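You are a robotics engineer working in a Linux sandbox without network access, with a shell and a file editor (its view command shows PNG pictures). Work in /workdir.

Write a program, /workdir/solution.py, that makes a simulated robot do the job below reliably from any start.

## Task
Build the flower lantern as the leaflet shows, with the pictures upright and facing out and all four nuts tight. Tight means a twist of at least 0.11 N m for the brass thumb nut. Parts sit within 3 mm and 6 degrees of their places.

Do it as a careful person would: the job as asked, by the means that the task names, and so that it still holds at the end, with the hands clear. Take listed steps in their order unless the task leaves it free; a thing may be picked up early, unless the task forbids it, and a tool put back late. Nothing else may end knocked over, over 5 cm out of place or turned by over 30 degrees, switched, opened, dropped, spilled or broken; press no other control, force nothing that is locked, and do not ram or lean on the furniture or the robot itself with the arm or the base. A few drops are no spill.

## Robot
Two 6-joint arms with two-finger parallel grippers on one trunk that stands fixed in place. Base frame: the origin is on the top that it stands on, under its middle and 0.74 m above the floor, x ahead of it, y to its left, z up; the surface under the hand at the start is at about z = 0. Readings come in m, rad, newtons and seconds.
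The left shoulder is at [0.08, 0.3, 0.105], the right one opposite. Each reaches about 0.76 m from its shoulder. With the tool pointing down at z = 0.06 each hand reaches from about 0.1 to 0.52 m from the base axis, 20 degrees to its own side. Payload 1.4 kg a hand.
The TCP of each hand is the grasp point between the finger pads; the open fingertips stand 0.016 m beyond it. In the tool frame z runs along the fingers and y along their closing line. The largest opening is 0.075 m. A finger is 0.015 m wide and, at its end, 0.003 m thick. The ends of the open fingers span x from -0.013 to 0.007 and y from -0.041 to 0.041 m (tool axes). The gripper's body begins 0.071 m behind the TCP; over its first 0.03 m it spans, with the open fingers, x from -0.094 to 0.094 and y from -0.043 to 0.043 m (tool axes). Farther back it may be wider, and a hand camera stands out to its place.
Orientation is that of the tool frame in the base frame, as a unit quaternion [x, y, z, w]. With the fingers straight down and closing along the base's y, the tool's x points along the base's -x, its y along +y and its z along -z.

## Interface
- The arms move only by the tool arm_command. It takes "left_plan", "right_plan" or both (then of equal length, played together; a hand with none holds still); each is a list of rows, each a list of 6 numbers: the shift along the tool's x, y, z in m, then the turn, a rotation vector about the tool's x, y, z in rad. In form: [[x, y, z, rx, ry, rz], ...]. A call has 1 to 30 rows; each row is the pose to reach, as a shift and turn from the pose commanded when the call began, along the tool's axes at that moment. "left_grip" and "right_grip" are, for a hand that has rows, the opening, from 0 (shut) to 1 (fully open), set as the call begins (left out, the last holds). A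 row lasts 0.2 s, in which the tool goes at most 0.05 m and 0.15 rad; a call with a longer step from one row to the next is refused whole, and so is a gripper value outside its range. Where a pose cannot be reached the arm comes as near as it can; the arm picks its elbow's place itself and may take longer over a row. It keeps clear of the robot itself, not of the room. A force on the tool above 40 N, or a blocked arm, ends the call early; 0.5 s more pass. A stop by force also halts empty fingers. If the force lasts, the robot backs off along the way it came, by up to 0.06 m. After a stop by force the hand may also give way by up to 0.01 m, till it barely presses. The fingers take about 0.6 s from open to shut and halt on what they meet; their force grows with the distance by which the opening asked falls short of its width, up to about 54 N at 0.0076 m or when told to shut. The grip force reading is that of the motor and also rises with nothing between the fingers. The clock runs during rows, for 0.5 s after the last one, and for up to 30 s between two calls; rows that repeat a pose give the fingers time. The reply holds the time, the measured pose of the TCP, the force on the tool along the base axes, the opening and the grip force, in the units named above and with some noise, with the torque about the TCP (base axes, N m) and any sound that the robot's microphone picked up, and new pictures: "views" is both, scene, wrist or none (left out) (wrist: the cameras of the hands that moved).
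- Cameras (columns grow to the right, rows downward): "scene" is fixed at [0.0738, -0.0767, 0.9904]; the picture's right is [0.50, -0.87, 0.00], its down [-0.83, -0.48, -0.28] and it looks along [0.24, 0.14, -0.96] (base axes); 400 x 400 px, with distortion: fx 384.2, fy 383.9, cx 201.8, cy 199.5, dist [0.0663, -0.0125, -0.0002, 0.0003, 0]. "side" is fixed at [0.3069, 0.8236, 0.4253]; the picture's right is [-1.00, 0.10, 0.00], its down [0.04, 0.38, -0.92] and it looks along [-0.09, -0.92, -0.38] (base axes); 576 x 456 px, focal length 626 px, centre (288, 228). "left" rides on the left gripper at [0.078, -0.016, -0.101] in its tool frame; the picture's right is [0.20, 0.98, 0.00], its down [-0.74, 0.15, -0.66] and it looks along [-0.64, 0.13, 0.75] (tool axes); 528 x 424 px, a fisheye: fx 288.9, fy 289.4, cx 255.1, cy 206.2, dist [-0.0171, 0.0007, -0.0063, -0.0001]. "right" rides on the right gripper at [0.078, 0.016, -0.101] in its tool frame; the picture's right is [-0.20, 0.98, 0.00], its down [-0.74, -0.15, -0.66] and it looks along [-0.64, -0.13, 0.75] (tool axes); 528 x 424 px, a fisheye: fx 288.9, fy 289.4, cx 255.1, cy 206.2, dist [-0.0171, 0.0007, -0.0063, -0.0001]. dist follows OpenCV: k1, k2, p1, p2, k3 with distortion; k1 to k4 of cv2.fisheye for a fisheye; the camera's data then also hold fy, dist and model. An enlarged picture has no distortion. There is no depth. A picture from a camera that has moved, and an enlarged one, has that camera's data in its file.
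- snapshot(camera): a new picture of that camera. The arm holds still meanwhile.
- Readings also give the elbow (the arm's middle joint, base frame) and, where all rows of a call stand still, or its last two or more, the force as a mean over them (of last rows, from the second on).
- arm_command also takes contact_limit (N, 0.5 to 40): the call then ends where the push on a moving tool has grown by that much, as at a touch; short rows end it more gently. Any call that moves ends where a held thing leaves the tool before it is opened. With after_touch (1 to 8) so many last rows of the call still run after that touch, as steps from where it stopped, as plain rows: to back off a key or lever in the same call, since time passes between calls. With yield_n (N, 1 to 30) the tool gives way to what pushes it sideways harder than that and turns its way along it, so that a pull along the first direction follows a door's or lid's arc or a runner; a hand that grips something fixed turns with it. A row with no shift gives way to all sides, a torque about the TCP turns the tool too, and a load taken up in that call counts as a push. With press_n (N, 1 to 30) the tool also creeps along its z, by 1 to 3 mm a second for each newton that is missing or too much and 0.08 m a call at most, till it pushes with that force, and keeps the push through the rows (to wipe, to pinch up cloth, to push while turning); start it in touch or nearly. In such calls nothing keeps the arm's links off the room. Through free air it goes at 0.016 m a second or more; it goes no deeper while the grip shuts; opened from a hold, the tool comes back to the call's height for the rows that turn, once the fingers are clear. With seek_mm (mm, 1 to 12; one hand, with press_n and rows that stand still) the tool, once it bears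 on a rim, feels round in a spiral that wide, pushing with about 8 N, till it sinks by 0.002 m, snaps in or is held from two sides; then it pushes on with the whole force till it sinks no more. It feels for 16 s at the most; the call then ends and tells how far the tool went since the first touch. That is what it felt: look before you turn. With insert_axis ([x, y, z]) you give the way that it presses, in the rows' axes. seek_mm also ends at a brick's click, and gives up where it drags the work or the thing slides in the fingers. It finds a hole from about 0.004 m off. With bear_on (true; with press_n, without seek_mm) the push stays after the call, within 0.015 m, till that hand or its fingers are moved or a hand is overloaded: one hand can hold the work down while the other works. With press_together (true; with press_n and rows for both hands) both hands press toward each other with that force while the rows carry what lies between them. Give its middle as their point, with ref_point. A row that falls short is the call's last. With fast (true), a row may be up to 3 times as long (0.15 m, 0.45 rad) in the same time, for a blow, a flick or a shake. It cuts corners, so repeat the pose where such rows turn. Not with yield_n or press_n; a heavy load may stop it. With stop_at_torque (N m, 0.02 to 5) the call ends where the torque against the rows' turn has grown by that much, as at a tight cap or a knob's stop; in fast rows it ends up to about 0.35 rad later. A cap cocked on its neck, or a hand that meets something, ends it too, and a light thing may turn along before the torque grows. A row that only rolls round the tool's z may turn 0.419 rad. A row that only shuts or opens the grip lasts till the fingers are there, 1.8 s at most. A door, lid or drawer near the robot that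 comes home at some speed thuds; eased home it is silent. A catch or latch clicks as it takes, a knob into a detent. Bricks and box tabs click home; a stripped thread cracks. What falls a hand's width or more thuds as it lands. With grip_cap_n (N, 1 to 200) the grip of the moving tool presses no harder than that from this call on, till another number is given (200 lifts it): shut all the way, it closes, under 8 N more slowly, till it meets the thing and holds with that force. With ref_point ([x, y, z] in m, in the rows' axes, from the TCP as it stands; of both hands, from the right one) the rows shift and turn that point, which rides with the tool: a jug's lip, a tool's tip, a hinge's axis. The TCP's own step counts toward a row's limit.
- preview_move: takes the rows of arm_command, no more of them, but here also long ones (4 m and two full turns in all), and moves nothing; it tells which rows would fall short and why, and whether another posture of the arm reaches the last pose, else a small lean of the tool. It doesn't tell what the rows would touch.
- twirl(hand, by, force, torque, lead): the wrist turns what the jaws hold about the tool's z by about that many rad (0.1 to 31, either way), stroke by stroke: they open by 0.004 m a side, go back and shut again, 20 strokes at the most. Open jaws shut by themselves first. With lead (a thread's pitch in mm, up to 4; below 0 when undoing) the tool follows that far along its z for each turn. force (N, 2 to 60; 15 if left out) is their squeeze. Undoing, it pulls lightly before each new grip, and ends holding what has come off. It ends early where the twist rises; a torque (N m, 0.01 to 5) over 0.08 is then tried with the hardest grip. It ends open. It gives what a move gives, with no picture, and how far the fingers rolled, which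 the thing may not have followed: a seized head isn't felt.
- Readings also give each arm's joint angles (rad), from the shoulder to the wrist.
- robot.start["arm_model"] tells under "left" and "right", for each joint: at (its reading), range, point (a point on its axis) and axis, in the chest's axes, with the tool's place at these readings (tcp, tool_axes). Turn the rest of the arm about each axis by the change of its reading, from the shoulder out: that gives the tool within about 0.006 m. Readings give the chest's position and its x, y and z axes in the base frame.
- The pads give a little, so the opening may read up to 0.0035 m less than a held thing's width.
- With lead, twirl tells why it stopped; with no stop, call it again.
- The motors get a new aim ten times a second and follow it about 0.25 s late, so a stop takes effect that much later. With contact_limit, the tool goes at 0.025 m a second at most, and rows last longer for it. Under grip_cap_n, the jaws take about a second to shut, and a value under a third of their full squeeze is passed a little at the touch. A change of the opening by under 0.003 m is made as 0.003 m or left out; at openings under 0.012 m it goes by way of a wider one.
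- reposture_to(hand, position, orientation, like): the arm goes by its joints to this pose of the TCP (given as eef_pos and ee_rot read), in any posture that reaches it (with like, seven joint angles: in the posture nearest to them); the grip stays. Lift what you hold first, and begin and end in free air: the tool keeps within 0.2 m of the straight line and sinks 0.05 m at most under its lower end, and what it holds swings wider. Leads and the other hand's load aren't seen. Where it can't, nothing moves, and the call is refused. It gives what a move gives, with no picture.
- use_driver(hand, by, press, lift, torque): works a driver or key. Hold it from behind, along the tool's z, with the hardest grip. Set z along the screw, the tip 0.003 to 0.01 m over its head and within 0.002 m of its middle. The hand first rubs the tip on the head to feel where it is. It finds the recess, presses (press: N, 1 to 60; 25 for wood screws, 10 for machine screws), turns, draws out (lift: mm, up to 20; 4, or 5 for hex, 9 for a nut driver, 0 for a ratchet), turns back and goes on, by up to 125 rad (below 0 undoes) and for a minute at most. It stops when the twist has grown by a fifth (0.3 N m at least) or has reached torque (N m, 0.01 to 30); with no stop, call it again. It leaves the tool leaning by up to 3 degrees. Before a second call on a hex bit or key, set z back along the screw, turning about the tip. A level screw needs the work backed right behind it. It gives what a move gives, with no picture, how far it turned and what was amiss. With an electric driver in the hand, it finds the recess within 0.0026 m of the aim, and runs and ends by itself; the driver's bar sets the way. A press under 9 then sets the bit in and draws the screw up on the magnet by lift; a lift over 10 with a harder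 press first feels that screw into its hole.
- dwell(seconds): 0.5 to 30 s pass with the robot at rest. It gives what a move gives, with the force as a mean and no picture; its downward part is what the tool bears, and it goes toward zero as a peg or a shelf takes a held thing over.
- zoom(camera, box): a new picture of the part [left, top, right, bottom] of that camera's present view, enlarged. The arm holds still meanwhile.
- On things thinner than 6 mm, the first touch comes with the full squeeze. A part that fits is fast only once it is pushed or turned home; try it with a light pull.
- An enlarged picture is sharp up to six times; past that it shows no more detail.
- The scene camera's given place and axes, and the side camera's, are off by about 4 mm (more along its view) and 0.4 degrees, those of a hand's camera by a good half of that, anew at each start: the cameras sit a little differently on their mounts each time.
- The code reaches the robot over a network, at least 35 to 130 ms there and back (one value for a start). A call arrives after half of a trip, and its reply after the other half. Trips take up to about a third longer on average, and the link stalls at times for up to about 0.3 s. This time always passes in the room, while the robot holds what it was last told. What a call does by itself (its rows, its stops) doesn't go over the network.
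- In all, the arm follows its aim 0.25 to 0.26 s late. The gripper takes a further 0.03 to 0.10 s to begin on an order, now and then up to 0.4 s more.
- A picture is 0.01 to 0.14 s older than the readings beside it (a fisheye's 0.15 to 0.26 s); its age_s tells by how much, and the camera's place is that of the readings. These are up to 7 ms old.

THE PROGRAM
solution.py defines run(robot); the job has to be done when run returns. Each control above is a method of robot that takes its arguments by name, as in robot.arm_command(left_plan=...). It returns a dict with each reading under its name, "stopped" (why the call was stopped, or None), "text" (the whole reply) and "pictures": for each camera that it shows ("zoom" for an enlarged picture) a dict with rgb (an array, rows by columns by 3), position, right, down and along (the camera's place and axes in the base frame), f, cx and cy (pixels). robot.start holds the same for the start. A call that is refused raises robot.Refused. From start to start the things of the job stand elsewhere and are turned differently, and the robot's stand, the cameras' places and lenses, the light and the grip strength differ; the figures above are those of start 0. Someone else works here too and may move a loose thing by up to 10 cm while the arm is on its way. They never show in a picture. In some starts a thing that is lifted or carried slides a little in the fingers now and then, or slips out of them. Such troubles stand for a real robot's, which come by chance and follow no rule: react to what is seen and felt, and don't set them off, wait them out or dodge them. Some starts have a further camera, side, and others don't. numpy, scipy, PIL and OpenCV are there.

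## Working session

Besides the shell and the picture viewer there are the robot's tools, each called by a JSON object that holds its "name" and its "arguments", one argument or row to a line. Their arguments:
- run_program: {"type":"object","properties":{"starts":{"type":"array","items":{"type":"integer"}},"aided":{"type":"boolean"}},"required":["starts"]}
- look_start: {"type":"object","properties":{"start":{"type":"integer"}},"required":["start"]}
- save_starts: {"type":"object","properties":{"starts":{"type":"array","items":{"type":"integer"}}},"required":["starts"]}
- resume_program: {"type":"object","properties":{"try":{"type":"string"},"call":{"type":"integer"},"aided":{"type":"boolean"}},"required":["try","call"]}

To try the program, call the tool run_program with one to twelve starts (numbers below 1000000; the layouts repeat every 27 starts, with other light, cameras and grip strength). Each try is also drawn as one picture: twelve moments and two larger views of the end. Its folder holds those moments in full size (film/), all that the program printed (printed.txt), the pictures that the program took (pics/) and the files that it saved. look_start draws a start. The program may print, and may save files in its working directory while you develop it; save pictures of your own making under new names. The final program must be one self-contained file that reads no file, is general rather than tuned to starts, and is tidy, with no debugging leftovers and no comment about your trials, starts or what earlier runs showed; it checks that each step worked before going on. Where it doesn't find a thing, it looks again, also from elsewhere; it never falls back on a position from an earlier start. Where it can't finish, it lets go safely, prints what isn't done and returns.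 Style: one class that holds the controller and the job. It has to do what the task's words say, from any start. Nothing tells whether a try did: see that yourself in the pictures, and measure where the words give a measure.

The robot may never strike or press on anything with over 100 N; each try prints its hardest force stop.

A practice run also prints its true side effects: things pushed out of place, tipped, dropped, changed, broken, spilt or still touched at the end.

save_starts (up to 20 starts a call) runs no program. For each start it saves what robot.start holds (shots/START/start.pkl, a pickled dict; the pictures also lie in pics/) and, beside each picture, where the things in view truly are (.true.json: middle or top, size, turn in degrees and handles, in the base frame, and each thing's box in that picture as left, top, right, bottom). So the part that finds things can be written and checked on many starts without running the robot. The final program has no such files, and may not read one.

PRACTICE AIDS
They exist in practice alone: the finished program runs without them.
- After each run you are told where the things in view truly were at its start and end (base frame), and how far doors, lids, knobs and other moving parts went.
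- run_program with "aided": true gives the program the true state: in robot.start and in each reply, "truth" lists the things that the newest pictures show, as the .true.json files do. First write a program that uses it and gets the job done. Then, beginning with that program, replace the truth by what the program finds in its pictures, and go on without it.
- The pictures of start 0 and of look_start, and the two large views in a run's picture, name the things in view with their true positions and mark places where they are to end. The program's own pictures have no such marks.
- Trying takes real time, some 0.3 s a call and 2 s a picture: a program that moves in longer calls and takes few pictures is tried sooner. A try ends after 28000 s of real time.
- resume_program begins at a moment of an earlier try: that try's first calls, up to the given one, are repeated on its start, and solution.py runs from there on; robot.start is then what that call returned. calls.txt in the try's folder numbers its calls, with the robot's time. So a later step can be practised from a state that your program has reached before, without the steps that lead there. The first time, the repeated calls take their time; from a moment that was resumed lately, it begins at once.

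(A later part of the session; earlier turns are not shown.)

```bash
cd /workdir/dev; cat p5_job.py
```

```text
    # ------------------------------------------------------------------ keeping track of things

    def refit(self, arm, thing, views, doubt, at=None):
        """Locates a thing anew, within some doubt of where it was. Returns whether it was seen there."""
        at = thing.pose if at is None else at
        fit = self.fit(thing, views, at, doubt + carried(self.eye_cov(arm), (at - self.eye(arm))[:3, 3]))
        if fit.share >= SEEN:
            thing.pose = fit.pose
            if thing.state == "placed":
                thing.on_base = inverse(self.base.pose) @ fit.pose
        return fit.share >= SEEN

    def refit_lantern(self, arm, views, shift=0.001):
        """Locates the lantern anew by its base and, once that is on, its frame. Returns whether it was seen."""
        seen = False
        for part in self.placed("frame") + [self.base]:
            on_base = inverse(self.base.pose) @ part.pose
            standing = pose([*self.base.pose[:2, 3], MAT_TOP], Z * yaw_of(self.base.pose)) @ on_base
            for doubt in [0.4 * MM] if seen else [shift, shift + 0.004]:
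                if self.refit(arm, part, views, flat(doubt, doubt / 0.06), standing):
                    part.on_base, seen = on_base, True
                    self.put(self.base, part.pose @ inverse(on_base))
                    break
        return seen

    def view_lantern(self, arm, *subjects, shift=0.001):
        """Looks at the lantern and at some points, and locates it. Returns the pictures."""
        views = self.look(arm, *subjects or [place(self.base.pose, prism(square(BASE), 0, ROD_TOP))])
        if not self.refit_lantern(arm, views, shift):
            raise Trouble("the lantern is not where it was", self.base)
        return views

    def holds(self, arm):
        return arm.held is not None and arm.opening > HANDLING[arm.held.kind].width * 0.8 - MM

    def check_hold(self, arm):
        if not self.holds(arm):
            raise Trouble(f"the {arm.held.kind} is not in the fingers")

    def held_pose(self, arm):
        return self.tool(arm) @ arm.in_hand

    def fit_held(self, arm, views, shifts, angles):
        """Fits the held thing, with doubts in millimetres and degrees in the plane of the pads and out of it."""
        tool, at = self.tool(arm), self.eye(arm) @ arm.in_eye
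        doubt = spread(np.take(shifts, [0, 1, 0]) * MM, np.take(angles, [1, 0, 1]) * DEG, tool)
        return self.fit(arm.held, views, at, carried(doubt, at[:3, 3] - place(tool, Z * 0.005)))

    def refit_held(self, arm, views):
        """Measures how the held thing lies in the fingers, where it may have slid."""
        self.check_hold(arm)
        stayed = self.fit_held(arm, views, (0.3, 0.08), (0.3, 0.05))
        slid = self.fit_held(arm, views, (5, 0.08), (5, 0.05))
        best = slid if slid.share > stayed.share + 0.06 and slid.count > 30 else stayed
        if best.share < 0.3 and best.count > 30:
            raise Trouble(f"the {arm.held.kind} is not seen in the fingers")
        arm.in_hand = inverse(self.tool(arm)) @ best.pose
        if best is slid:
            arm.in_eye = inverse(self.eye(arm)) @ best.pose

    # ------------------------------------------------------------------ taking and letting go

    def park(self, arm):
        """Takes a hand out of the way of the other one and of the scene camera."""
        if abs(arm.q - PARKED).max() > 0.1:
            self.travel(arm, self.tool(arm, PARKED))

    def call_up(self, arm):
        """Makes an arm the one that works."""
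        self.park(next(other for other in self.arms.values() if other is not arm))
        self.working = arm
        if arm.anchors < ANCHORS:
            self.calibrate(arm)

    def take(self, plan):
        """Comes down on a thing, located once more from close by, and grips it."""
        arm, thing, how = plan.arm, plan.thing, HANDLING[plan.thing.kind]
        self.call_up(arm)
        in_stand, before = thing.kind == "panel" and thing.state == "loose", thing.pose
        top = self.above(arm, plan.start @ plan.grasp, how.rise)
        lookouts = [pose(-back * in_stand * before[:3, 1]) @ top for back in (0.04, 0.03, 0.02, 0.01, 0.0)]
        self.travel(arm, self.reachable(arm, lookouts), how.gape)
        if thing.state == "placed":
            self.view_lantern(arm)
        elif not self.relocate(thing, self.look(arm, place(before, thing.shape.corners)), self.guesses(thing.kind, before),
                               carried(self.eye_cov(arm), (before - self.eye(arm))[:3, 3])):
            raise Trouble(f"the {thing.kind} is not where it was", thing)
        start = min(thing.pose @ how.turns @ inverse(before) @ plan.start, key=lambda at: np.linalg.norm(gap(at, plan.start)[3:]))
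        if np.linalg.norm(gap(start, plan.start)[3:]) > 12 * DEG:
            raise Trouble(f"the {thing.kind} lies otherwise than it seemed")
        target = start @ plan.grasp
        if not (self.settle(arm, self.above(arm, target, how.rise), np.array([2, 2, 4]) * MM)
                and self.glide(arm, target, stride=0.01, hold=0)):
            raise Trouble(f"the {arm.name} hand does not get to the {thing.kind}")
        self.settle(arm, target, np.array([0.8, 0.8, 1.2]) * MM, tries=5)
        if np.linalg.norm((self.tool(arm) - target)[:3, 3]) > 0.005:
            raise Trouble(f"the {arm.name} hand is held up on its way down to the {thing.kind}")
        arm.held, arm.in_hand = thing, inverse(plan.grasp)
        thing.home, thing.tries, thing.shape = start, 0, SHAPES[thing.kind]
        if in_stand:
            self.holder("stand", start)
        self.grip(arm, 0, how.force, rows=4)
        self.check_hold(arm)
        views = self.look(arm, place(start, thing.shape.corners))
        arm.in_eye = inverse(self.eye(arm)) @ self.tool(arm) @ centred(inverse(self.tool(arm)) @ start, plan.grasp)
        fit = self.fit_held(arm, views, (0.4, 0.8), (0.25, 0.6))
        if fit.share >= SEEN:
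            arm.in_eye = inverse(self.eye(arm)) @ fit.pose
        arm.in_hand = inverse(self.tool(arm)) @ self.eye(arm) @ arm.in_eye

    def withdraw(self, arm, height):
        """Raises the fingertips straight up."""
        tops = [self.above(arm, self.tool(arm), height, lean) for lean in (2, 3, 1, 4, 0, 6, -2)]
        self.glide(arm, self.reachable(arm, tops))

    def lift(self, arm):
        """Lifts what a hand has taken clear of where it stood."""
        arm.held.state = "held"
        self.withdraw(arm, 0.025)
        self.check_hold(arm)

    def release(self, arm, rise=True):
        """Opens the fingers and rises from what they held."""
        how, arm.held = HANDLING[arm.held.kind], None
        self.grip(arm, how.width + ROOM)
        if rise:
            self.withdraw(arm, how.rise)

    def guesses(self, kind, at):
        """The shapes and poses that a loose thing may have if it seems to be at some pose, each with its doubt."""
        if kind == "panel":
            return [(SHAPES[rack], at, flat(0.005, 4 * DEG)) for rack in RACKS]
        if kind == "base":
            poses = [(at, flat(0.006, 5 * DEG))]
        elif kind == "frame":
            poses = [(at, spread([0.004, 0.004, 0.003], np.array([2.5, 2.5, 4]) * DEG))]
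        elif kind == "roof":
            poses = [(at, flat(0.004, 4 * DEG))] + [(at @ spin(2, yaw * DEG), spread([0.004, 0.004, 0.002], np.array([6, 6, 10]) * DEG))
                                                    for yaw in (0, 30, -30)]
        elif kind == "post":
            poses = [(at @ spin(2, yaw * DEG), flat(0.003, 10 * DEG)) for yaw in ((0, 30, -30) if at[2, 2] > 0.7 else (0,))]
        else:
            middle = place(at, Z * (NUT_MIDDLE if kind == "nut" else CANDLE_H / 2))
            floor = pose([*middle[:2], self.floor(middle)])
            poses = [(floor @ resting(kind, tilt), flat(0.004, 0.1 * DEG)) for tilt in ((0, np.pi) if kind == "nut" else (0,))]
            poses += [(floor @ spin(2, yaw * DEG) @ resting(kind, np.pi / 2), flat(0.004, 15 * DEG)) for yaw in range(0, 360, 45)]
        return [(SHAPES[kind], at, doubt) for at, doubt in poses]

    def relocate(self, thing, views, guesses, blur=0.0):
        """Takes the best fit from some guesses for a thing's pose. Returns whether it was seen."""
        fits = [(self.fit(thing, views, at, doubt + blur), thing.shape) for thing.shape, at, doubt in guesses]
        best, thing.shape = max(fits, key=lambda entry: entry[0].share)
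        self.put(thing, best.pose)
        return best.share >= SEEN and best.count > 30

    def set_down(self, arm, end):
        """Carries the held thing over a pose, lowers it there and lets go."""
        thing = arm.held
        self.travel(arm, pose(Z * 0.03) @ end @ inverse(arm.in_hand))
        self.refit_held(arm, self.look(arm, place(self.held_pose(arm), thing.shape.corners)))
        for attempt in range(5 if thing.kind in ("post", "panel") else 0):
            shifted = end @ pose(Y * (0, 1, -1, 2, -2)[attempt] * 0.7 * MM)
            if self.enter(arm, np.array([pose(Z * (STAND_H + 0.003)), pose(Z * 0.005)]) @ shifted, [0 * Z], (0.5, 0.4, 1.5)) < 0.003:
                break
        self.lower(arm, end, 0, stride=0.008)
        self.settle(arm, end @ inverse(arm.in_hand), np.array([3, 3, 1]) * MM, tries=3)
        thing.pose, thing.state, thing.seat = self.held_pose(arm), "loose", None
        self.release(arm)

    def set_aside(self, plan):
        """Takes a loose thing and sets it down as planned, where it falls onto its nearest side or end."""
        thing = plan.thing
        self.take(plan)
        self.lift(plan.arm)
        self.set_down(plan.arm, plan.end)
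        middle = place(thing.pose, Z * NUT_MIDDLE)
        floor = pose([*middle[:2], self.floor(middle)], Z * np.arctan2(-thing.pose[0, 1], thing.pose[1, 1]))
        thing.pose = floor @ resting("nut", np.round(tilt_of(thing.pose) / (np.pi / 2)) * np.pi / 2)

    def steer(self, plan):
        """Slides the lantern over the mat, holding it by one of its parts."""
        arm, handle = plan.arm, plan.thing
        self.take(plan)
        self.glide(arm, *(plan.bases @ handle.on_base @ inverse(arm.in_hand)), stride=0.008)
        self.put(self.base, level(self.held_pose(arm) @ inverse(handle.on_base)))
        self.release(arm)
        self.view_lantern(arm, shift=0.003)

    # ------------------------------------------------------------------ fitting parts into the lantern

    def sight(self, arm, seat):
        """Measures the held part and its seat in the same pictures. Returns the seat's pose."""
        part = arm.held
        corners = place(self.held_pose(arm), part.shape.corners)
        views = self.view_lantern(arm, np.r_[corners, corners - Z * 0.025])
        self.refit_held(arm, views)
        goal = self.base.pose @ seat
        if part.kind == "panel":
            posts = sorted(self.placed("post"), key=lambda post: np.linalg.norm(post.pose[:3, 3] - goal[:3, 3]))[:2]
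            ends = []
            for post in posts:
                self.refit(arm, post, views, flat(0.4 * MM, DEG), self.base.pose @ post.seat)
                inward = max((X, Y, -X, -Y), key=lambda axis: (post.pose[:3, :3] @ axis) @ (goal - post.pose)[:3, 3])
                ends.append(place(post.pose, inward * (CORE + POST) / 4 + Z * POST_H))
            along = (ends[1] - ends[0]) * np.sign((ends[1] - ends[0]) @ goal[:3, 0])
            goal = pose([*np.mean(ends, 0)[:2], goal[2, 3]], Z * np.arctan2(along[1], along[0]))
        return goal

    def lower(self, arm, goal, height, **options):
        """Moves the held part to a height over a goal."""
        self.glide(arm, pose(Z * height) @ goal @ inverse(arm.in_hand), **options)

    def enter(self, arm, way, points, within):
        """Lines some points of the held part up at the first pose of a way, and follows it. Returns how far they lag."""
        way, points = way @ inverse(arm.in_hand), place(arm.in_hand, points)
        if not self.settle(arm, way[0], np.array(within) * MM, points, way[0] @ arm.in_hand):
            return np.inf
        self.glide(arm, *way[1:], stride=0.003, lead=0.8)
        return (place(self.tool(arm), points) - place(way[-1], points))[:, 2].max()

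    def pass_gate(self, arm, goal, gate):
        """Lowers the held part into a mouth that lies at some height over its goal. Returns whether it went in."""
        kind, how = arm.held.kind, HANDLING[arm.held.kind]
        if kind != "panel":
            points = prism(square(SPAN), 0, 0)[::2] if kind == "frame" else [0 * Z]
            way, within = np.array([pose(Z * (gate + 0.0025)), pose(Z * (gate - 0.0055))]) @ goal, 0.5 * how.play / MM
            return self.enter(arm, way, points, (within, within, 1.5)) < 0.003 + 0.1 * how.rest
        side = np.sign(arm.in_hand[0, 0])
        corner = X * side * PANEL / 2

        def tilted(*stops):
            return np.array([goal @ pose(corner + X * side * out * MM + Z * (gate - depth * MM), Y * side * tilt * DEG)
                             @ pose(-corner) for tilt, out, depth in stops])

        return (self.enter(arm, tilted((6, -1.5, -2.5), (6, -1.5, 5.5)), [corner], (1, 0.25, 1.5)) < 0.003 and
                self.enter(arm, tilted((6, -0.5, 5.5), (6, 2, 6), (2, 2, 7), (0, 1, 8)), [-corner], (2, 0.3, 1.5)) < 0.003)

    def sink(self, arm, goal, *heights):
        """Lets the held part down by stages to some heights over its goal. Returns whether it followed."""
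        for height in heights:
            self.lower(arm, goal, height, stride=0.008)
            if self.stopped or (self.held_pose(arm) - goal)[2, 3] > max(height, 0) + 0.004:
                return False
        return True

    def insert(self, arm, seat):
        """Carries the held part over its seat and down into it, looking before each mouth and at the end."""
        part, how, misses = arm.held, HANDLING[arm.held.kind], 0

        def over(goal, height, aside=0.0):
            return pose(Z * height) @ goal @ inverse(arm.in_hand) @ pose(Y * arm.side * aside)

        self.travel(arm, self.reachable(arm, [over(self.base.pose @ seat, how.drop - less * MM, how.aside) for less in (0, 2, 4)]))
        for _ in range(16):
            goal = self.sight(arm, seat)
            off = place(self.held_pose(arm), part.shape.corners) - place(goal, part.shape.corners)
            height, astray = off[:, 2].max(), np.linalg.norm(off[:, :2].mean(0))
            if height < how.rest + 0.002 and astray < 0.003:
                return
            gates = [gate for gate in how.gates if gate < height + 0.0025]
            if not gates:
                self.lower(arm, goal, how.rest - 0.004)
            elif astray > 0.005 and height > how.gates[0]:
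                self.glide(arm, over(goal, gates[0] + 0.008, how.aside), over(goal, gates[0] + 0.007), stride=0.005)
            else:
                dither = unit((goal - self.eye(arm))[:3, 3] * [1, 1, 0]) * how.play * (0, 0, 1, -1, 2, -2)[misses % 6]
                if not (self.pass_gate(arm, pose(dither) @ goal, gates[0]) and (gates[0] < 0.01 or self.sink(
                        arm, goal, *[gates[0] - 0.018] * (gates[0] > 0.03), gates[1] + 0.005 if gates[1:] else -0.001))):
                    misses, up = misses + 1, gates[0] + 0.008 - (self.held_pose(arm) - goal)[2, 3]
                    self.glide(arm, pose(Z * max(up, 0.004)) @ self.tool(arm), stride=0.005)
        raise Trouble(f"the {part.kind} does not go into its place")

    def install(self, plan):
        """Takes a part unless it is held, puts it in its seat, lets go and checks that it is there."""
        arm, part, how = plan.arm, plan.thing, HANDLING[plan.thing.kind]
        seat = inverse(self.base.pose) @ plan.end
        if not arm.held:
            self.take(plan)
            self.lift(arm)
        self.call_up(arm)
        part.seat, part.tries = seat, part.tries + 1
        self.insert(arm, seat)
        part.state, part.on_base = "placed", pose(Z * how.rest) @ seat
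        self.put(self.base, self.base.pose)
        self.release(arm, rise=part.kind != "nut")
        views = self.view_lantern(arm, place(part.pose, part.shape.corners))
        if not self.refit(arm, part, views, spread(0.7 * MM, DEG)):
            raise Trouble(f"the {part.kind} is not seen in its place", part)

    # ------------------------------------------------------------------ the nuts

    def swing(self, arm, tools, width):
        """Sets the fingers and then swings the tool briskly through some poses. Returns the twist left in the wrist."""
        q = self.aim(arm, tools)
        q += arm.bias + STICTION * np.tanh(np.diff(np.r_[[arm.q], q], axis=0) / 0.01)
        corners = np.r_[[self.joints(arm, arm.command)], np.clip(q, Q_MIN, Q_MAX)]
        self.follow(arm, corners, stride=0.14, hold=0, width=width, fast=True, grip_cap_n=200)
        return abs(corners[-1] - arm.q)[5] * STIFFNESS[5]

    def tighten(self, arm, tool, press):
        """Turns a seated nut with the hardest grip, pressing the lantern onto the mat. Returns the greatest twist."""
        self.grip(arm, 0, rows=3)
        inward = unit((self.base.pose - tool)[:3, 3] * [1, 1, 0])
        start, axis, twists = self.tool(arm), pose(place(tool, [-0.001, 0, 0.011])), [0.0]
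        for angle in np.arange(0, 50, 5) * DEG:
            q = self.aim(arm, axis @ spin(2, -angle) @ inverse(axis) @ start)
            slope = np.array([gap(self.forward(arm, q), self.forward(arm, q + step)) for step in 1e-5 * np.eye(6)]) / 1e-5
            q += slope[:, :3] @ (press * (0.1 * inward - Z)) / STIFFNESS
            self.follow(arm, [np.clip(q, Q_MIN, Q_MAX)], hold=0)
            twists.append(abs((q - arm.q)[5]) * STIFFNESS[5])
            if twists[-1] > TWIST_AIM or (max(twists) > 0.15 and twists[-1] < max(twists[:-1]) - 0.01):
                break
        self.twists = twists
        self.follow(arm, [arm.q])
        self.grip(arm, 2 * NUT + ROOM)
        return max(twists)

    def run_down(self, arm, stroke, height):
        """Turns a nut with a light grip for up to three strokes. Returns how many of them went freely."""
        rows, pitch = stroke.tools, THREAD_PITCH * stroke.angle / (2 * np.pi)
        for count in range(3):
            rows = pose(-Z * pitch * (height > (count + 1) * pitch)) @ rows
            twist = self.swing(arm, rows[1:], 2 * NUT - 0.0037)
            if self.stopped or arm.opening < arm.width + 0.7 * MM or twist > TWIST_SEATED and height < (count + 1) * pitch + 1.5 * MM:
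                self.grip(arm, 2 * NUT + ROOM)
                return count
            self.swing(arm, rows[-2::-1], 2 * NUT + ROOM)
        return 3

    def screw(self, arm, nut):
        """Runs a nut down its rod, stroke by stroke, and tightens it once it resists or sinks no further."""
        before, strokes, tries, slips = np.inf, 3, 0, 0
        for _ in range(24):
            views = self.view_lantern(arm, place(nut.pose, nut.shape.corners), shift=0.002)
            rod = self.base.pose @ nut.seat
            guess = pose(Z * np.clip((nut.pose - rod)[2, 3], 0, NUT_START)) @ rod
            if not self.refit(arm, nut, views, spread([0.4 * MM, 0.4 * MM, MM], 0.1 * DEG), guess):
                raise Trouble("a nut is not seen on its rod", nut)
            height = max((nut.pose - rod)[2, 3], 0.0)
            stroke = self.plan_stroke(arm, np.r_[nut.pose[:2, 3], rod[2, 3] + height])
            if not stroke or tries > 4 or slips > 3:
                break
            rows = stroke.tools
            self.glide(arm, *rows[:np.argmin([np.linalg.norm(gap(self.tool(arm), row)) for row in rows]) + 1][::-1], width=2 * NUT + ROOM)
            if height < 1.5 * MM and (strokes < 3 or height > before - 0.15 * MM):
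                tries += 1
                self.settle(arm, rows[1], np.array([0.7, 0.7, 1.5]) * MM, tries=4)
                nut.twist = self.tighten(arm, rows[1], 10 + 2 * tries)
                if nut.twist > TWIST_ENOUGH:
                    return self.withdraw(arm, 0.03)
                before, strokes = np.inf, 3 * (nut.twist < 0.1)
            else:
                before, strokes = height, self.run_down(arm, stroke, height)
                slips += strokes < 3 and height > 3 * MM
                nut.on_base = pose(Z * max(height - strokes * THREAD_PITCH * stroke.angle / (2 * np.pi), 0)) @ nut.seat
                self.put(self.base, self.base.pose)
        raise Trouble("a nut does not become tight")
```

```bash
cd /workdir/dev; cat p6_find.py p7_top.py
```

```text
    # ------------------------------------------------------------------ finding the mat and the parts

    def place_mat(self, views):
        """Puts the mat where green ends along the most of its outline. Returns the share of the outline that is seen."""
        step, best = 0.004, 0.0
        cells = np.stack(np.meshgrid(np.arange(-0.1, 0.9, step), np.arange(-1, 1, step), [MAT_TOP], indexing="ij"), -1)[:, :, 0]
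        green = np.max([self.paint(view, self.is_green(view.rgb), cells) for view in views], axis=0)
        offsets = np.moveaxis(np.mgrid[-90:91, -90:91], 0, -1) * step
        for yaw in np.arange(-30, 30.1, 0.5) * DEG:
            outside = (abs(offsets @ turn(Z * yaw)[:2, :2]) - MAT_HALF).max(-1) / 0.012
            kernel = -outside * np.exp(-outside ** 2)
            score = cv2.filter2D(green, -1, kernel / kernel[kernel > 0].sum(), borderType=cv2.BORDER_CONSTANT)
            if score.max() > best:
                best, self.mat = score.max(), pose(cells.reshape(-1, 3)[score.argmax()], Z * yaw)
        return best

    def paint(self, view, mask, points):
        """A mask's values where a view shows some points; zero outside the picture."""
        return self.sample(np.pad(mask.astype(np.float32), 1), self.project(view, points) + 1)

    def find_mat(self):
        """Clears both hands away and finds the mat, in pictures from before and after that."""
        def picture(camera):
            return self.make_view(camera, self.robot.snapshot(camera=camera)["pictures"][camera])

        fixed, riding = [self.make_view("scene", self.robot.start["pictures"]["scene"])], []
        for arm in self.arms.values():
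            self.rise(arm)
            riding.append(picture(arm.name))
            self.follow(arm, [PARKED])
        fixed.append(picture("scene"))
        if self.place_mat(fixed) < 0.4 and self.place_mat(fixed + riding) < 0.25:
            raise Trouble("the mat is not in sight")

    def keep(self, view, green):
        """Keeps a picture for the search, its pixels labelled by the material whose colour is the nearest."""
        r, g, b = np.moveaxis(np.log((view.rgb + 4) / (green + 4)), -1, 0)
        tints = np.dstack([r - g, g - b, (r + g + b) / 20])[:, :, None]
        view.labels = np.argmin(((tints - np.array(list(TINTS.values()), np.float32)) ** 2).sum(-1), -1).astype(np.int8)
        view.open = np.ones(view.labels.shape, bool)
        self.mask(view, view.hand + self.blockers(*self.placed() * (self.base.state == "lost")))
        self.views.append(view)

    def mask(self, view, blockers):
        """Marks the pixels of a kept picture that some solids account for."""
        pixels = (np.mgrid[:132, :132].T.reshape(-1, 2) + 0.5) * view.size / 132 - 0.5
        covered = self.hidden(view.pose[:3, 3], place(view.pose, self.rays(view, pixels)),
                              [(at, planes, margin + 1.5 * MM) for at, planes, margin in blockers])
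        view.open &= cv2.resize(covered.reshape(132, 132).astype(np.uint8), view.size, interpolation=cv2.INTER_NEAREST) == 0

    def votes(self, view, materials, points, among=True):
        """For some points: whether a kept picture shows them in the colour of some materials, and whether at all."""
        coloured = np.isin(view.labels, [list(TINTS).index(material) for material in materials])
        return np.array([self.paint(view, mask & among, points) for mask in (coloured, view.labels >= 0)])

    def candidates(self, kind, signs):
        """The poses at which a kind's shape fits the space that has its colour in the kept pictures, the best first."""
        step, low, high, found = 0.004, TABLE_SPOTS.min(0), TABLE_SPOTS.max(0), []
        cells = place(self.mat, np.moveaxis(np.mgrid[low[0]:high[0]:step, low[1]:high[1]:step, :1], 0, -1)[:, :, 0])
        cells[..., 2] = self.floor(cells)
        offsets = np.moveaxis(np.mgrid[-24:25, -24:25, :1], 0, -1).reshape(-1, 3) * step
        for sign in signs:
            rests = spin(2, np.arange(0, sign.period, 6) * DEG) @ sign.rest
            scores = np.zeros((len(rests), *cells.shape[:2]))
            for height, material in sign.layers.items():
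                hits, seen = sum(self.votes(view, [material], cells + Z * height, view.open) for view in self.views)
                share = (hits - 0.3 * seen) / (seen + 1) / len(sign.layers)
                for rest, score in zip(rests, scores):
                    local = np.c_[place(inverse(rest), offsets + Z * height), np.ones(len(offsets))].T
                    outside = np.min([(planes @ local).max(0) for planes in SHAPES[kind].solids], axis=0).reshape(49, 49)
                    inner, ring = outside < step / 2, (outside > step) & (outside < 3.5 * step)
                    score += cv2.filter2D(share, -1, inner / inner.sum(), borderType=cv2.BORDER_CONSTANT)
                    score -= 0.7 * cv2.filter2D(np.maximum(share, 0), -1, ring / ring.sum(), borderType=cv2.BORDER_CONSTANT)
            best = scores.max(0)
            found += [(best[i, j], pose(cells[i, j], Z * yaw_of(self.mat)) @ rests[scores[:, i, j].argmax()])
                      for i, j in np.argwhere((best == ndimage.maximum_filter(best, 9)) & (best > sign.least))]
        return [at for _, at in sorted(found, key=lambda entry: -entry[0])]

    def tally(self, thing, view, materials, points):
        """How many of some points of a thing a kept picture shows in the colour of some materials, and how many at all."""
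        points = place(thing.pose, points)
        covered = self.hidden(view.pose[:3, 3], points, self.blockers(thing) + view.hand)
        return self.votes(view, materials, points)[:, 0] @ ~covered

    def best_views(self, thing):
        """Up to four kept pictures that show much of a thing in its colour."""
        points, materials = SHAPES[thing.kind].dots, SIGNS[thing.kind][0].layers.values()
        hits, seen = np.array([self.tally(thing, view, materials, points[::len(points) // 200 + 1]) for view in self.views]).T
        sizes = hits * (hits > 0.4 * seen) / [np.linalg.norm((view.pose - thing.pose)[:3, 3]) for view in self.views]
        return [self.views[i] for i in np.argsort(-sizes)[:4] if sizes[i] > 0.25 * sizes.max()]

    def put(self, thing, at):
        """Notes a thing's pose; the lantern's parts ride on its base."""
        thing.pose = at
        for part in self.placed() if thing is self.base else []:
            part.pose = at @ part.on_base

    def confirm(self, thing, guesses):
        """Whether colours and edges in at least two kept pictures bear out one of some guesses, which lie close together."""
        before = thing.pose
        self.put(thing, guesses[0][1])
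        views = self.best_views(thing)
        if len(views) > 1 and self.relocate(thing, views, guesses) and len(self.best_views(thing)) > 1 and all(
                np.linalg.norm((other.pose - thing.pose)[:3, 3]) > 0.015 for other in self.loose(thing.kind)):
            return True
        self.put(thing, before)
        return False

    def holder(self, kind, at):
        """Notes a stand, a peg or the rails, unless they are known."""
        if all(thing.kind != kind or np.linalg.norm((thing.pose - at)[:3, 3]) > 0.03 for thing in self.things):
            self.things.append(Record(kind=kind, shape=SHAPES[kind], pose=at, state="fixed"))

    def face_panel(self, panel):
        """Turns a panel's pose round if its picture is on the other face. Returns whether the kept pictures tell."""
        face, front = self.rng.uniform([-0.03, 0, 0.02], [0.03, 0, 0.085], (300, 3)), 0.0
        for view in self.views:
            flowers, seen = self.tally(panel, view, ["brass", "red", "blue"], face)
            facing = unit(place(panel.pose, Z * PANEL_H / 2) - view.pose[:3, 3]) @ panel.pose[:3, 1]
            front += (flowers - 0.015 * seen) * np.sign(facing) * (abs(facing) > 0.45)
        return front > 10 or front < -10 and self.relocate(panel, self.best_views(panel), self.guesses("panel", panel.pose @ spin(2, np.pi)))

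    def adopt(self, thing):
        """Notes a thing that has been found on the table, with what it stands in or lies on."""
        thing.state, thing.seat = "loose", None
        for view in self.views:
            self.mask(view, [(thing.pose, planes, 0.5 * MM) for planes in thing.shape.solids])
        if thing.kind == "post" and tilt_of(thing.pose) < 30 * DEG:
            self.holder("peg", thing.pose)
        if thing.kind == "frame" and all(other.kind != "rails" for other in self.things):
            rails = [at for at in self.candidates("rails", [RAILS]) if np.linalg.norm((at - thing.pose)[:2, 3]) < 0.12]
            if rails:
                self.holder("rails", rails[0])

    def detect(self, kind):
        """Looks for the lost things of a kind in the kept pictures: where they were being put, and on the table."""
        if len(self.views) < 2 or not self.lost(kind):
            return
        for thing in self.lost(kind):
            if thing.seat is not None and self.base.state != "lost":
                seated = self.base.pose @ pose(Z * HANDLING[kind].rest) @ thing.seat
                if self.confirm(thing, [(SHAPES[kind], seated, spread([0.5 * MM, 0.5 * MM, 2 * MM], DEG))]):
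                    thing.state, thing.on_base = "placed", inverse(self.base.pose) @ thing.pose
        places = self.candidates(kind, SIGNS[kind])[:len(self.lost(kind)) + 4]
        if kind == "base" and self.placed():
            last = yaw_of(self.base.pose)
            places = [pose(at[:3, 3], Z * (last + wrap(yaw_of(at) - last, np.pi / 2))) for at in [self.base.pose] + places]
        for at in places:
            for thing in self.lost(kind)[:1]:
                if self.confirm(thing, self.guesses(kind, at)) and (kind != "panel" or self.face_panel(thing)):
                    self.adopt(thing)

    def lost(self, kind=None):
        return [thing for thing in self.things if thing.state == "lost" and kind in (None, thing.kind)]

    def clutter(self):
        """Points on whatever may stand to the left and right of the mat, where none of the kit's parts is."""
        spots = place(self.mat, SIDE_SPOTS) - Z * MAT_TOP
        return spots[KDTree([thing.pose[:2, 3] for thing in self.things]).query(spots[:, :2])[0] > 0.045 + 0.8 * spots[:, 2]]

    def survey(self):
        """Looks round the table till all lost things are found, first near where they were; the hands stay above them."""
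        spots, beyond = place(self.mat, TABLE_SPOTS), np.maximum(abs(TABLE_SPOTS[:, :2]) - MAT_HALF, 0)
        self.views, self.unseen = [], np.exp(-np.linalg.norm(beyond, axis=1) / 0.1) * (spots[:, 0] > 0)
        if self.working:
            self.rise(self.working)
            self.unseen += 10 * np.exp(-(KDTree([thing.pose[:2, 3] for thing in self.lost()]).query(spots[:, :2])[0] / 0.1) ** 2)
        try:
            for _ in range(10):
                if self.lost():
                    self.ceiling = np.r_[self.clutter(), spots + Z * max(thing.shape.corners[:, 2].max() for thing in self.lost())]
                    self.explore()
                    for kind in SIGNS:
                        self.detect(kind)
        finally:
            self.views, self.ceiling = [], self.clutter()

    # ------------------------------------------------------------------ the job

    def fasten(self, nut):
        """Screws a nut tight, with the hand that is at work if that does it about as well as the other."""
        axis = (self.base.pose @ nut.seat)[:3, 3] + Z * NUT_START
        strokes = [stroke for arm in self.arms.values() if (stroke := self.plan_stroke(arm, axis))]
        if not strokes:
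            raise Trouble("a nut cannot be turned where it is")
        stroke = max(strokes, key=lambda stroke: stroke.pace * (1.5 if stroke.arm is self.working else 1))
        arm, tool = stroke.arm, stroke.tools[len(stroke.tools) // 2]
        self.call_up(arm)
        if np.linalg.norm((self.tool(arm) - tool)[:3, 3]) > 0.02:
            self.travel(arm, self.above(arm, tool, 0.02), HANDLING["nut"].gape)
        self.screw(arm, nut)

    def put_back(self, arm):
        """Sets the held thing down where it was taken from."""
        thing = arm.held
        self.call_up(arm)
        self.set_down(arm, thing.home)
        thing.state = "lost"

    def advance(self, kind):
        """Takes the next step toward having all parts of a kind in the lantern."""
        if self.lost("base"):
            raise Trouble("the lantern's base is not found")
        for arm in self.arms.values():
            if arm.held:
                plan = arm.held.seat is not None and arm.held.tries < 3 and self.plan_seating_held(arm)
                return self.install(plan) if plan else self.put_back(arm)
        for nut in self.placed("nut"):
            if nut.twist < TWIST_ENOUGH:
                return self.fasten(nut)
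        for part in sorted(self.loose(kind), key=lambda thing: thing.pose[0, 3]):
            if kind == "nut" and tilt_of(part.pose) > 30 * DEG:
                plan = self.plan_tipping(part)
                if plan:
                    return self.set_aside(plan)
                continue
            plan = self.plan_seating(part)
            awkward = not plan or plan.cost > (AWKWARD.get(kind, 9) if self.placed("panel") else 9)
            if not self.steered and (awkward or kind == "nut" and self.overreach(self.base.pose[:3, 3]) > 0.025):
                steering = self.plan_steering(part)
                if steering:
                    self.steered = True
                    return self.steer(steering)
            if plan:
                self.steered = False
                return self.install(plan)
        raise Trouble(f"no {kind} can be brought to its place")

    def undone(self):
        """The kinds of parts that are not all in place yet, or not tight, in the leaflet's order."""
        return [kind for kind in HANDLING
                if sum(kind != "nut" or part.twist >= TWIST_ENOUGH for part in self.placed(kind)) < COUNTS[kind]]

    def make_safe(self, trouble):
        """After a failed step: lets go of what has not been lifted, takes the hand clear, and notes what is lost."""
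        arm = self.working
        if arm and arm.held and not (arm.held.state == "held" and self.holds(arm)):
            thing = arm.held
            thing.pose = self.held_pose(arm) if thing.state == "held" else thing.pose
            (self.base if thing.state == "placed" else thing).state = "lost"
            self.release(arm, rise=False)
        elif arm and not arm.held and arm.width < 2 * NUT:
            self.grip(arm, 2 * NUT + ROOM)
        if trouble.lost:
            trouble.lost.state = "lost"
        if arm:
            arm.shunned.append(self.joints(arm, arm.command))
            self.rise(arm)

    def build(self):
        """Goes through the leaflet's steps; after one that fails, it goes on from what is then seen."""
        self.find_mat()
        attempts = collections.Counter()
        while self.undone():
            stage = sum(1 + (part.twist >= TWIST_ENOUGH) for part in self.placed())
            attempts[stage] += 1
            for arm in self.arms.values():
                arm.shunned *= attempts[stage] > 1
            if attempts[stage] > ATTEMPTS:
                raise Trouble("the same step keeps failing")
            try:
                if self.lost():
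                    self.survey()
                for kind in self.undone()[:1]:
                    self.advance(kind)
            except Trouble as trouble:
                print("Trying again:", trouble)
                self.make_safe(trouble)

    def clear_away(self):
        """Puts back whatever is held and takes both hands away."""
        for arm in sorted(self.arms.values(), key=lambda arm: arm is not self.working):
            try:
                if arm.held:
                    self.put_back(arm)
                self.park(arm)
            except Trouble:
                if arm.held:
                    self.release(arm, rise=False)
                self.rise(arm)

    def run(self):
        try:
            self.build()
        except (Trouble, self.robot.Refused) as trouble:
            print("Giving up:", trouble)
        self.clear_away()
        print("Not done: " + ", ".join(self.undone()) if self.undone() else "The lantern is built.")


def run(robot):
    LanternBuilder(robot).run()
```

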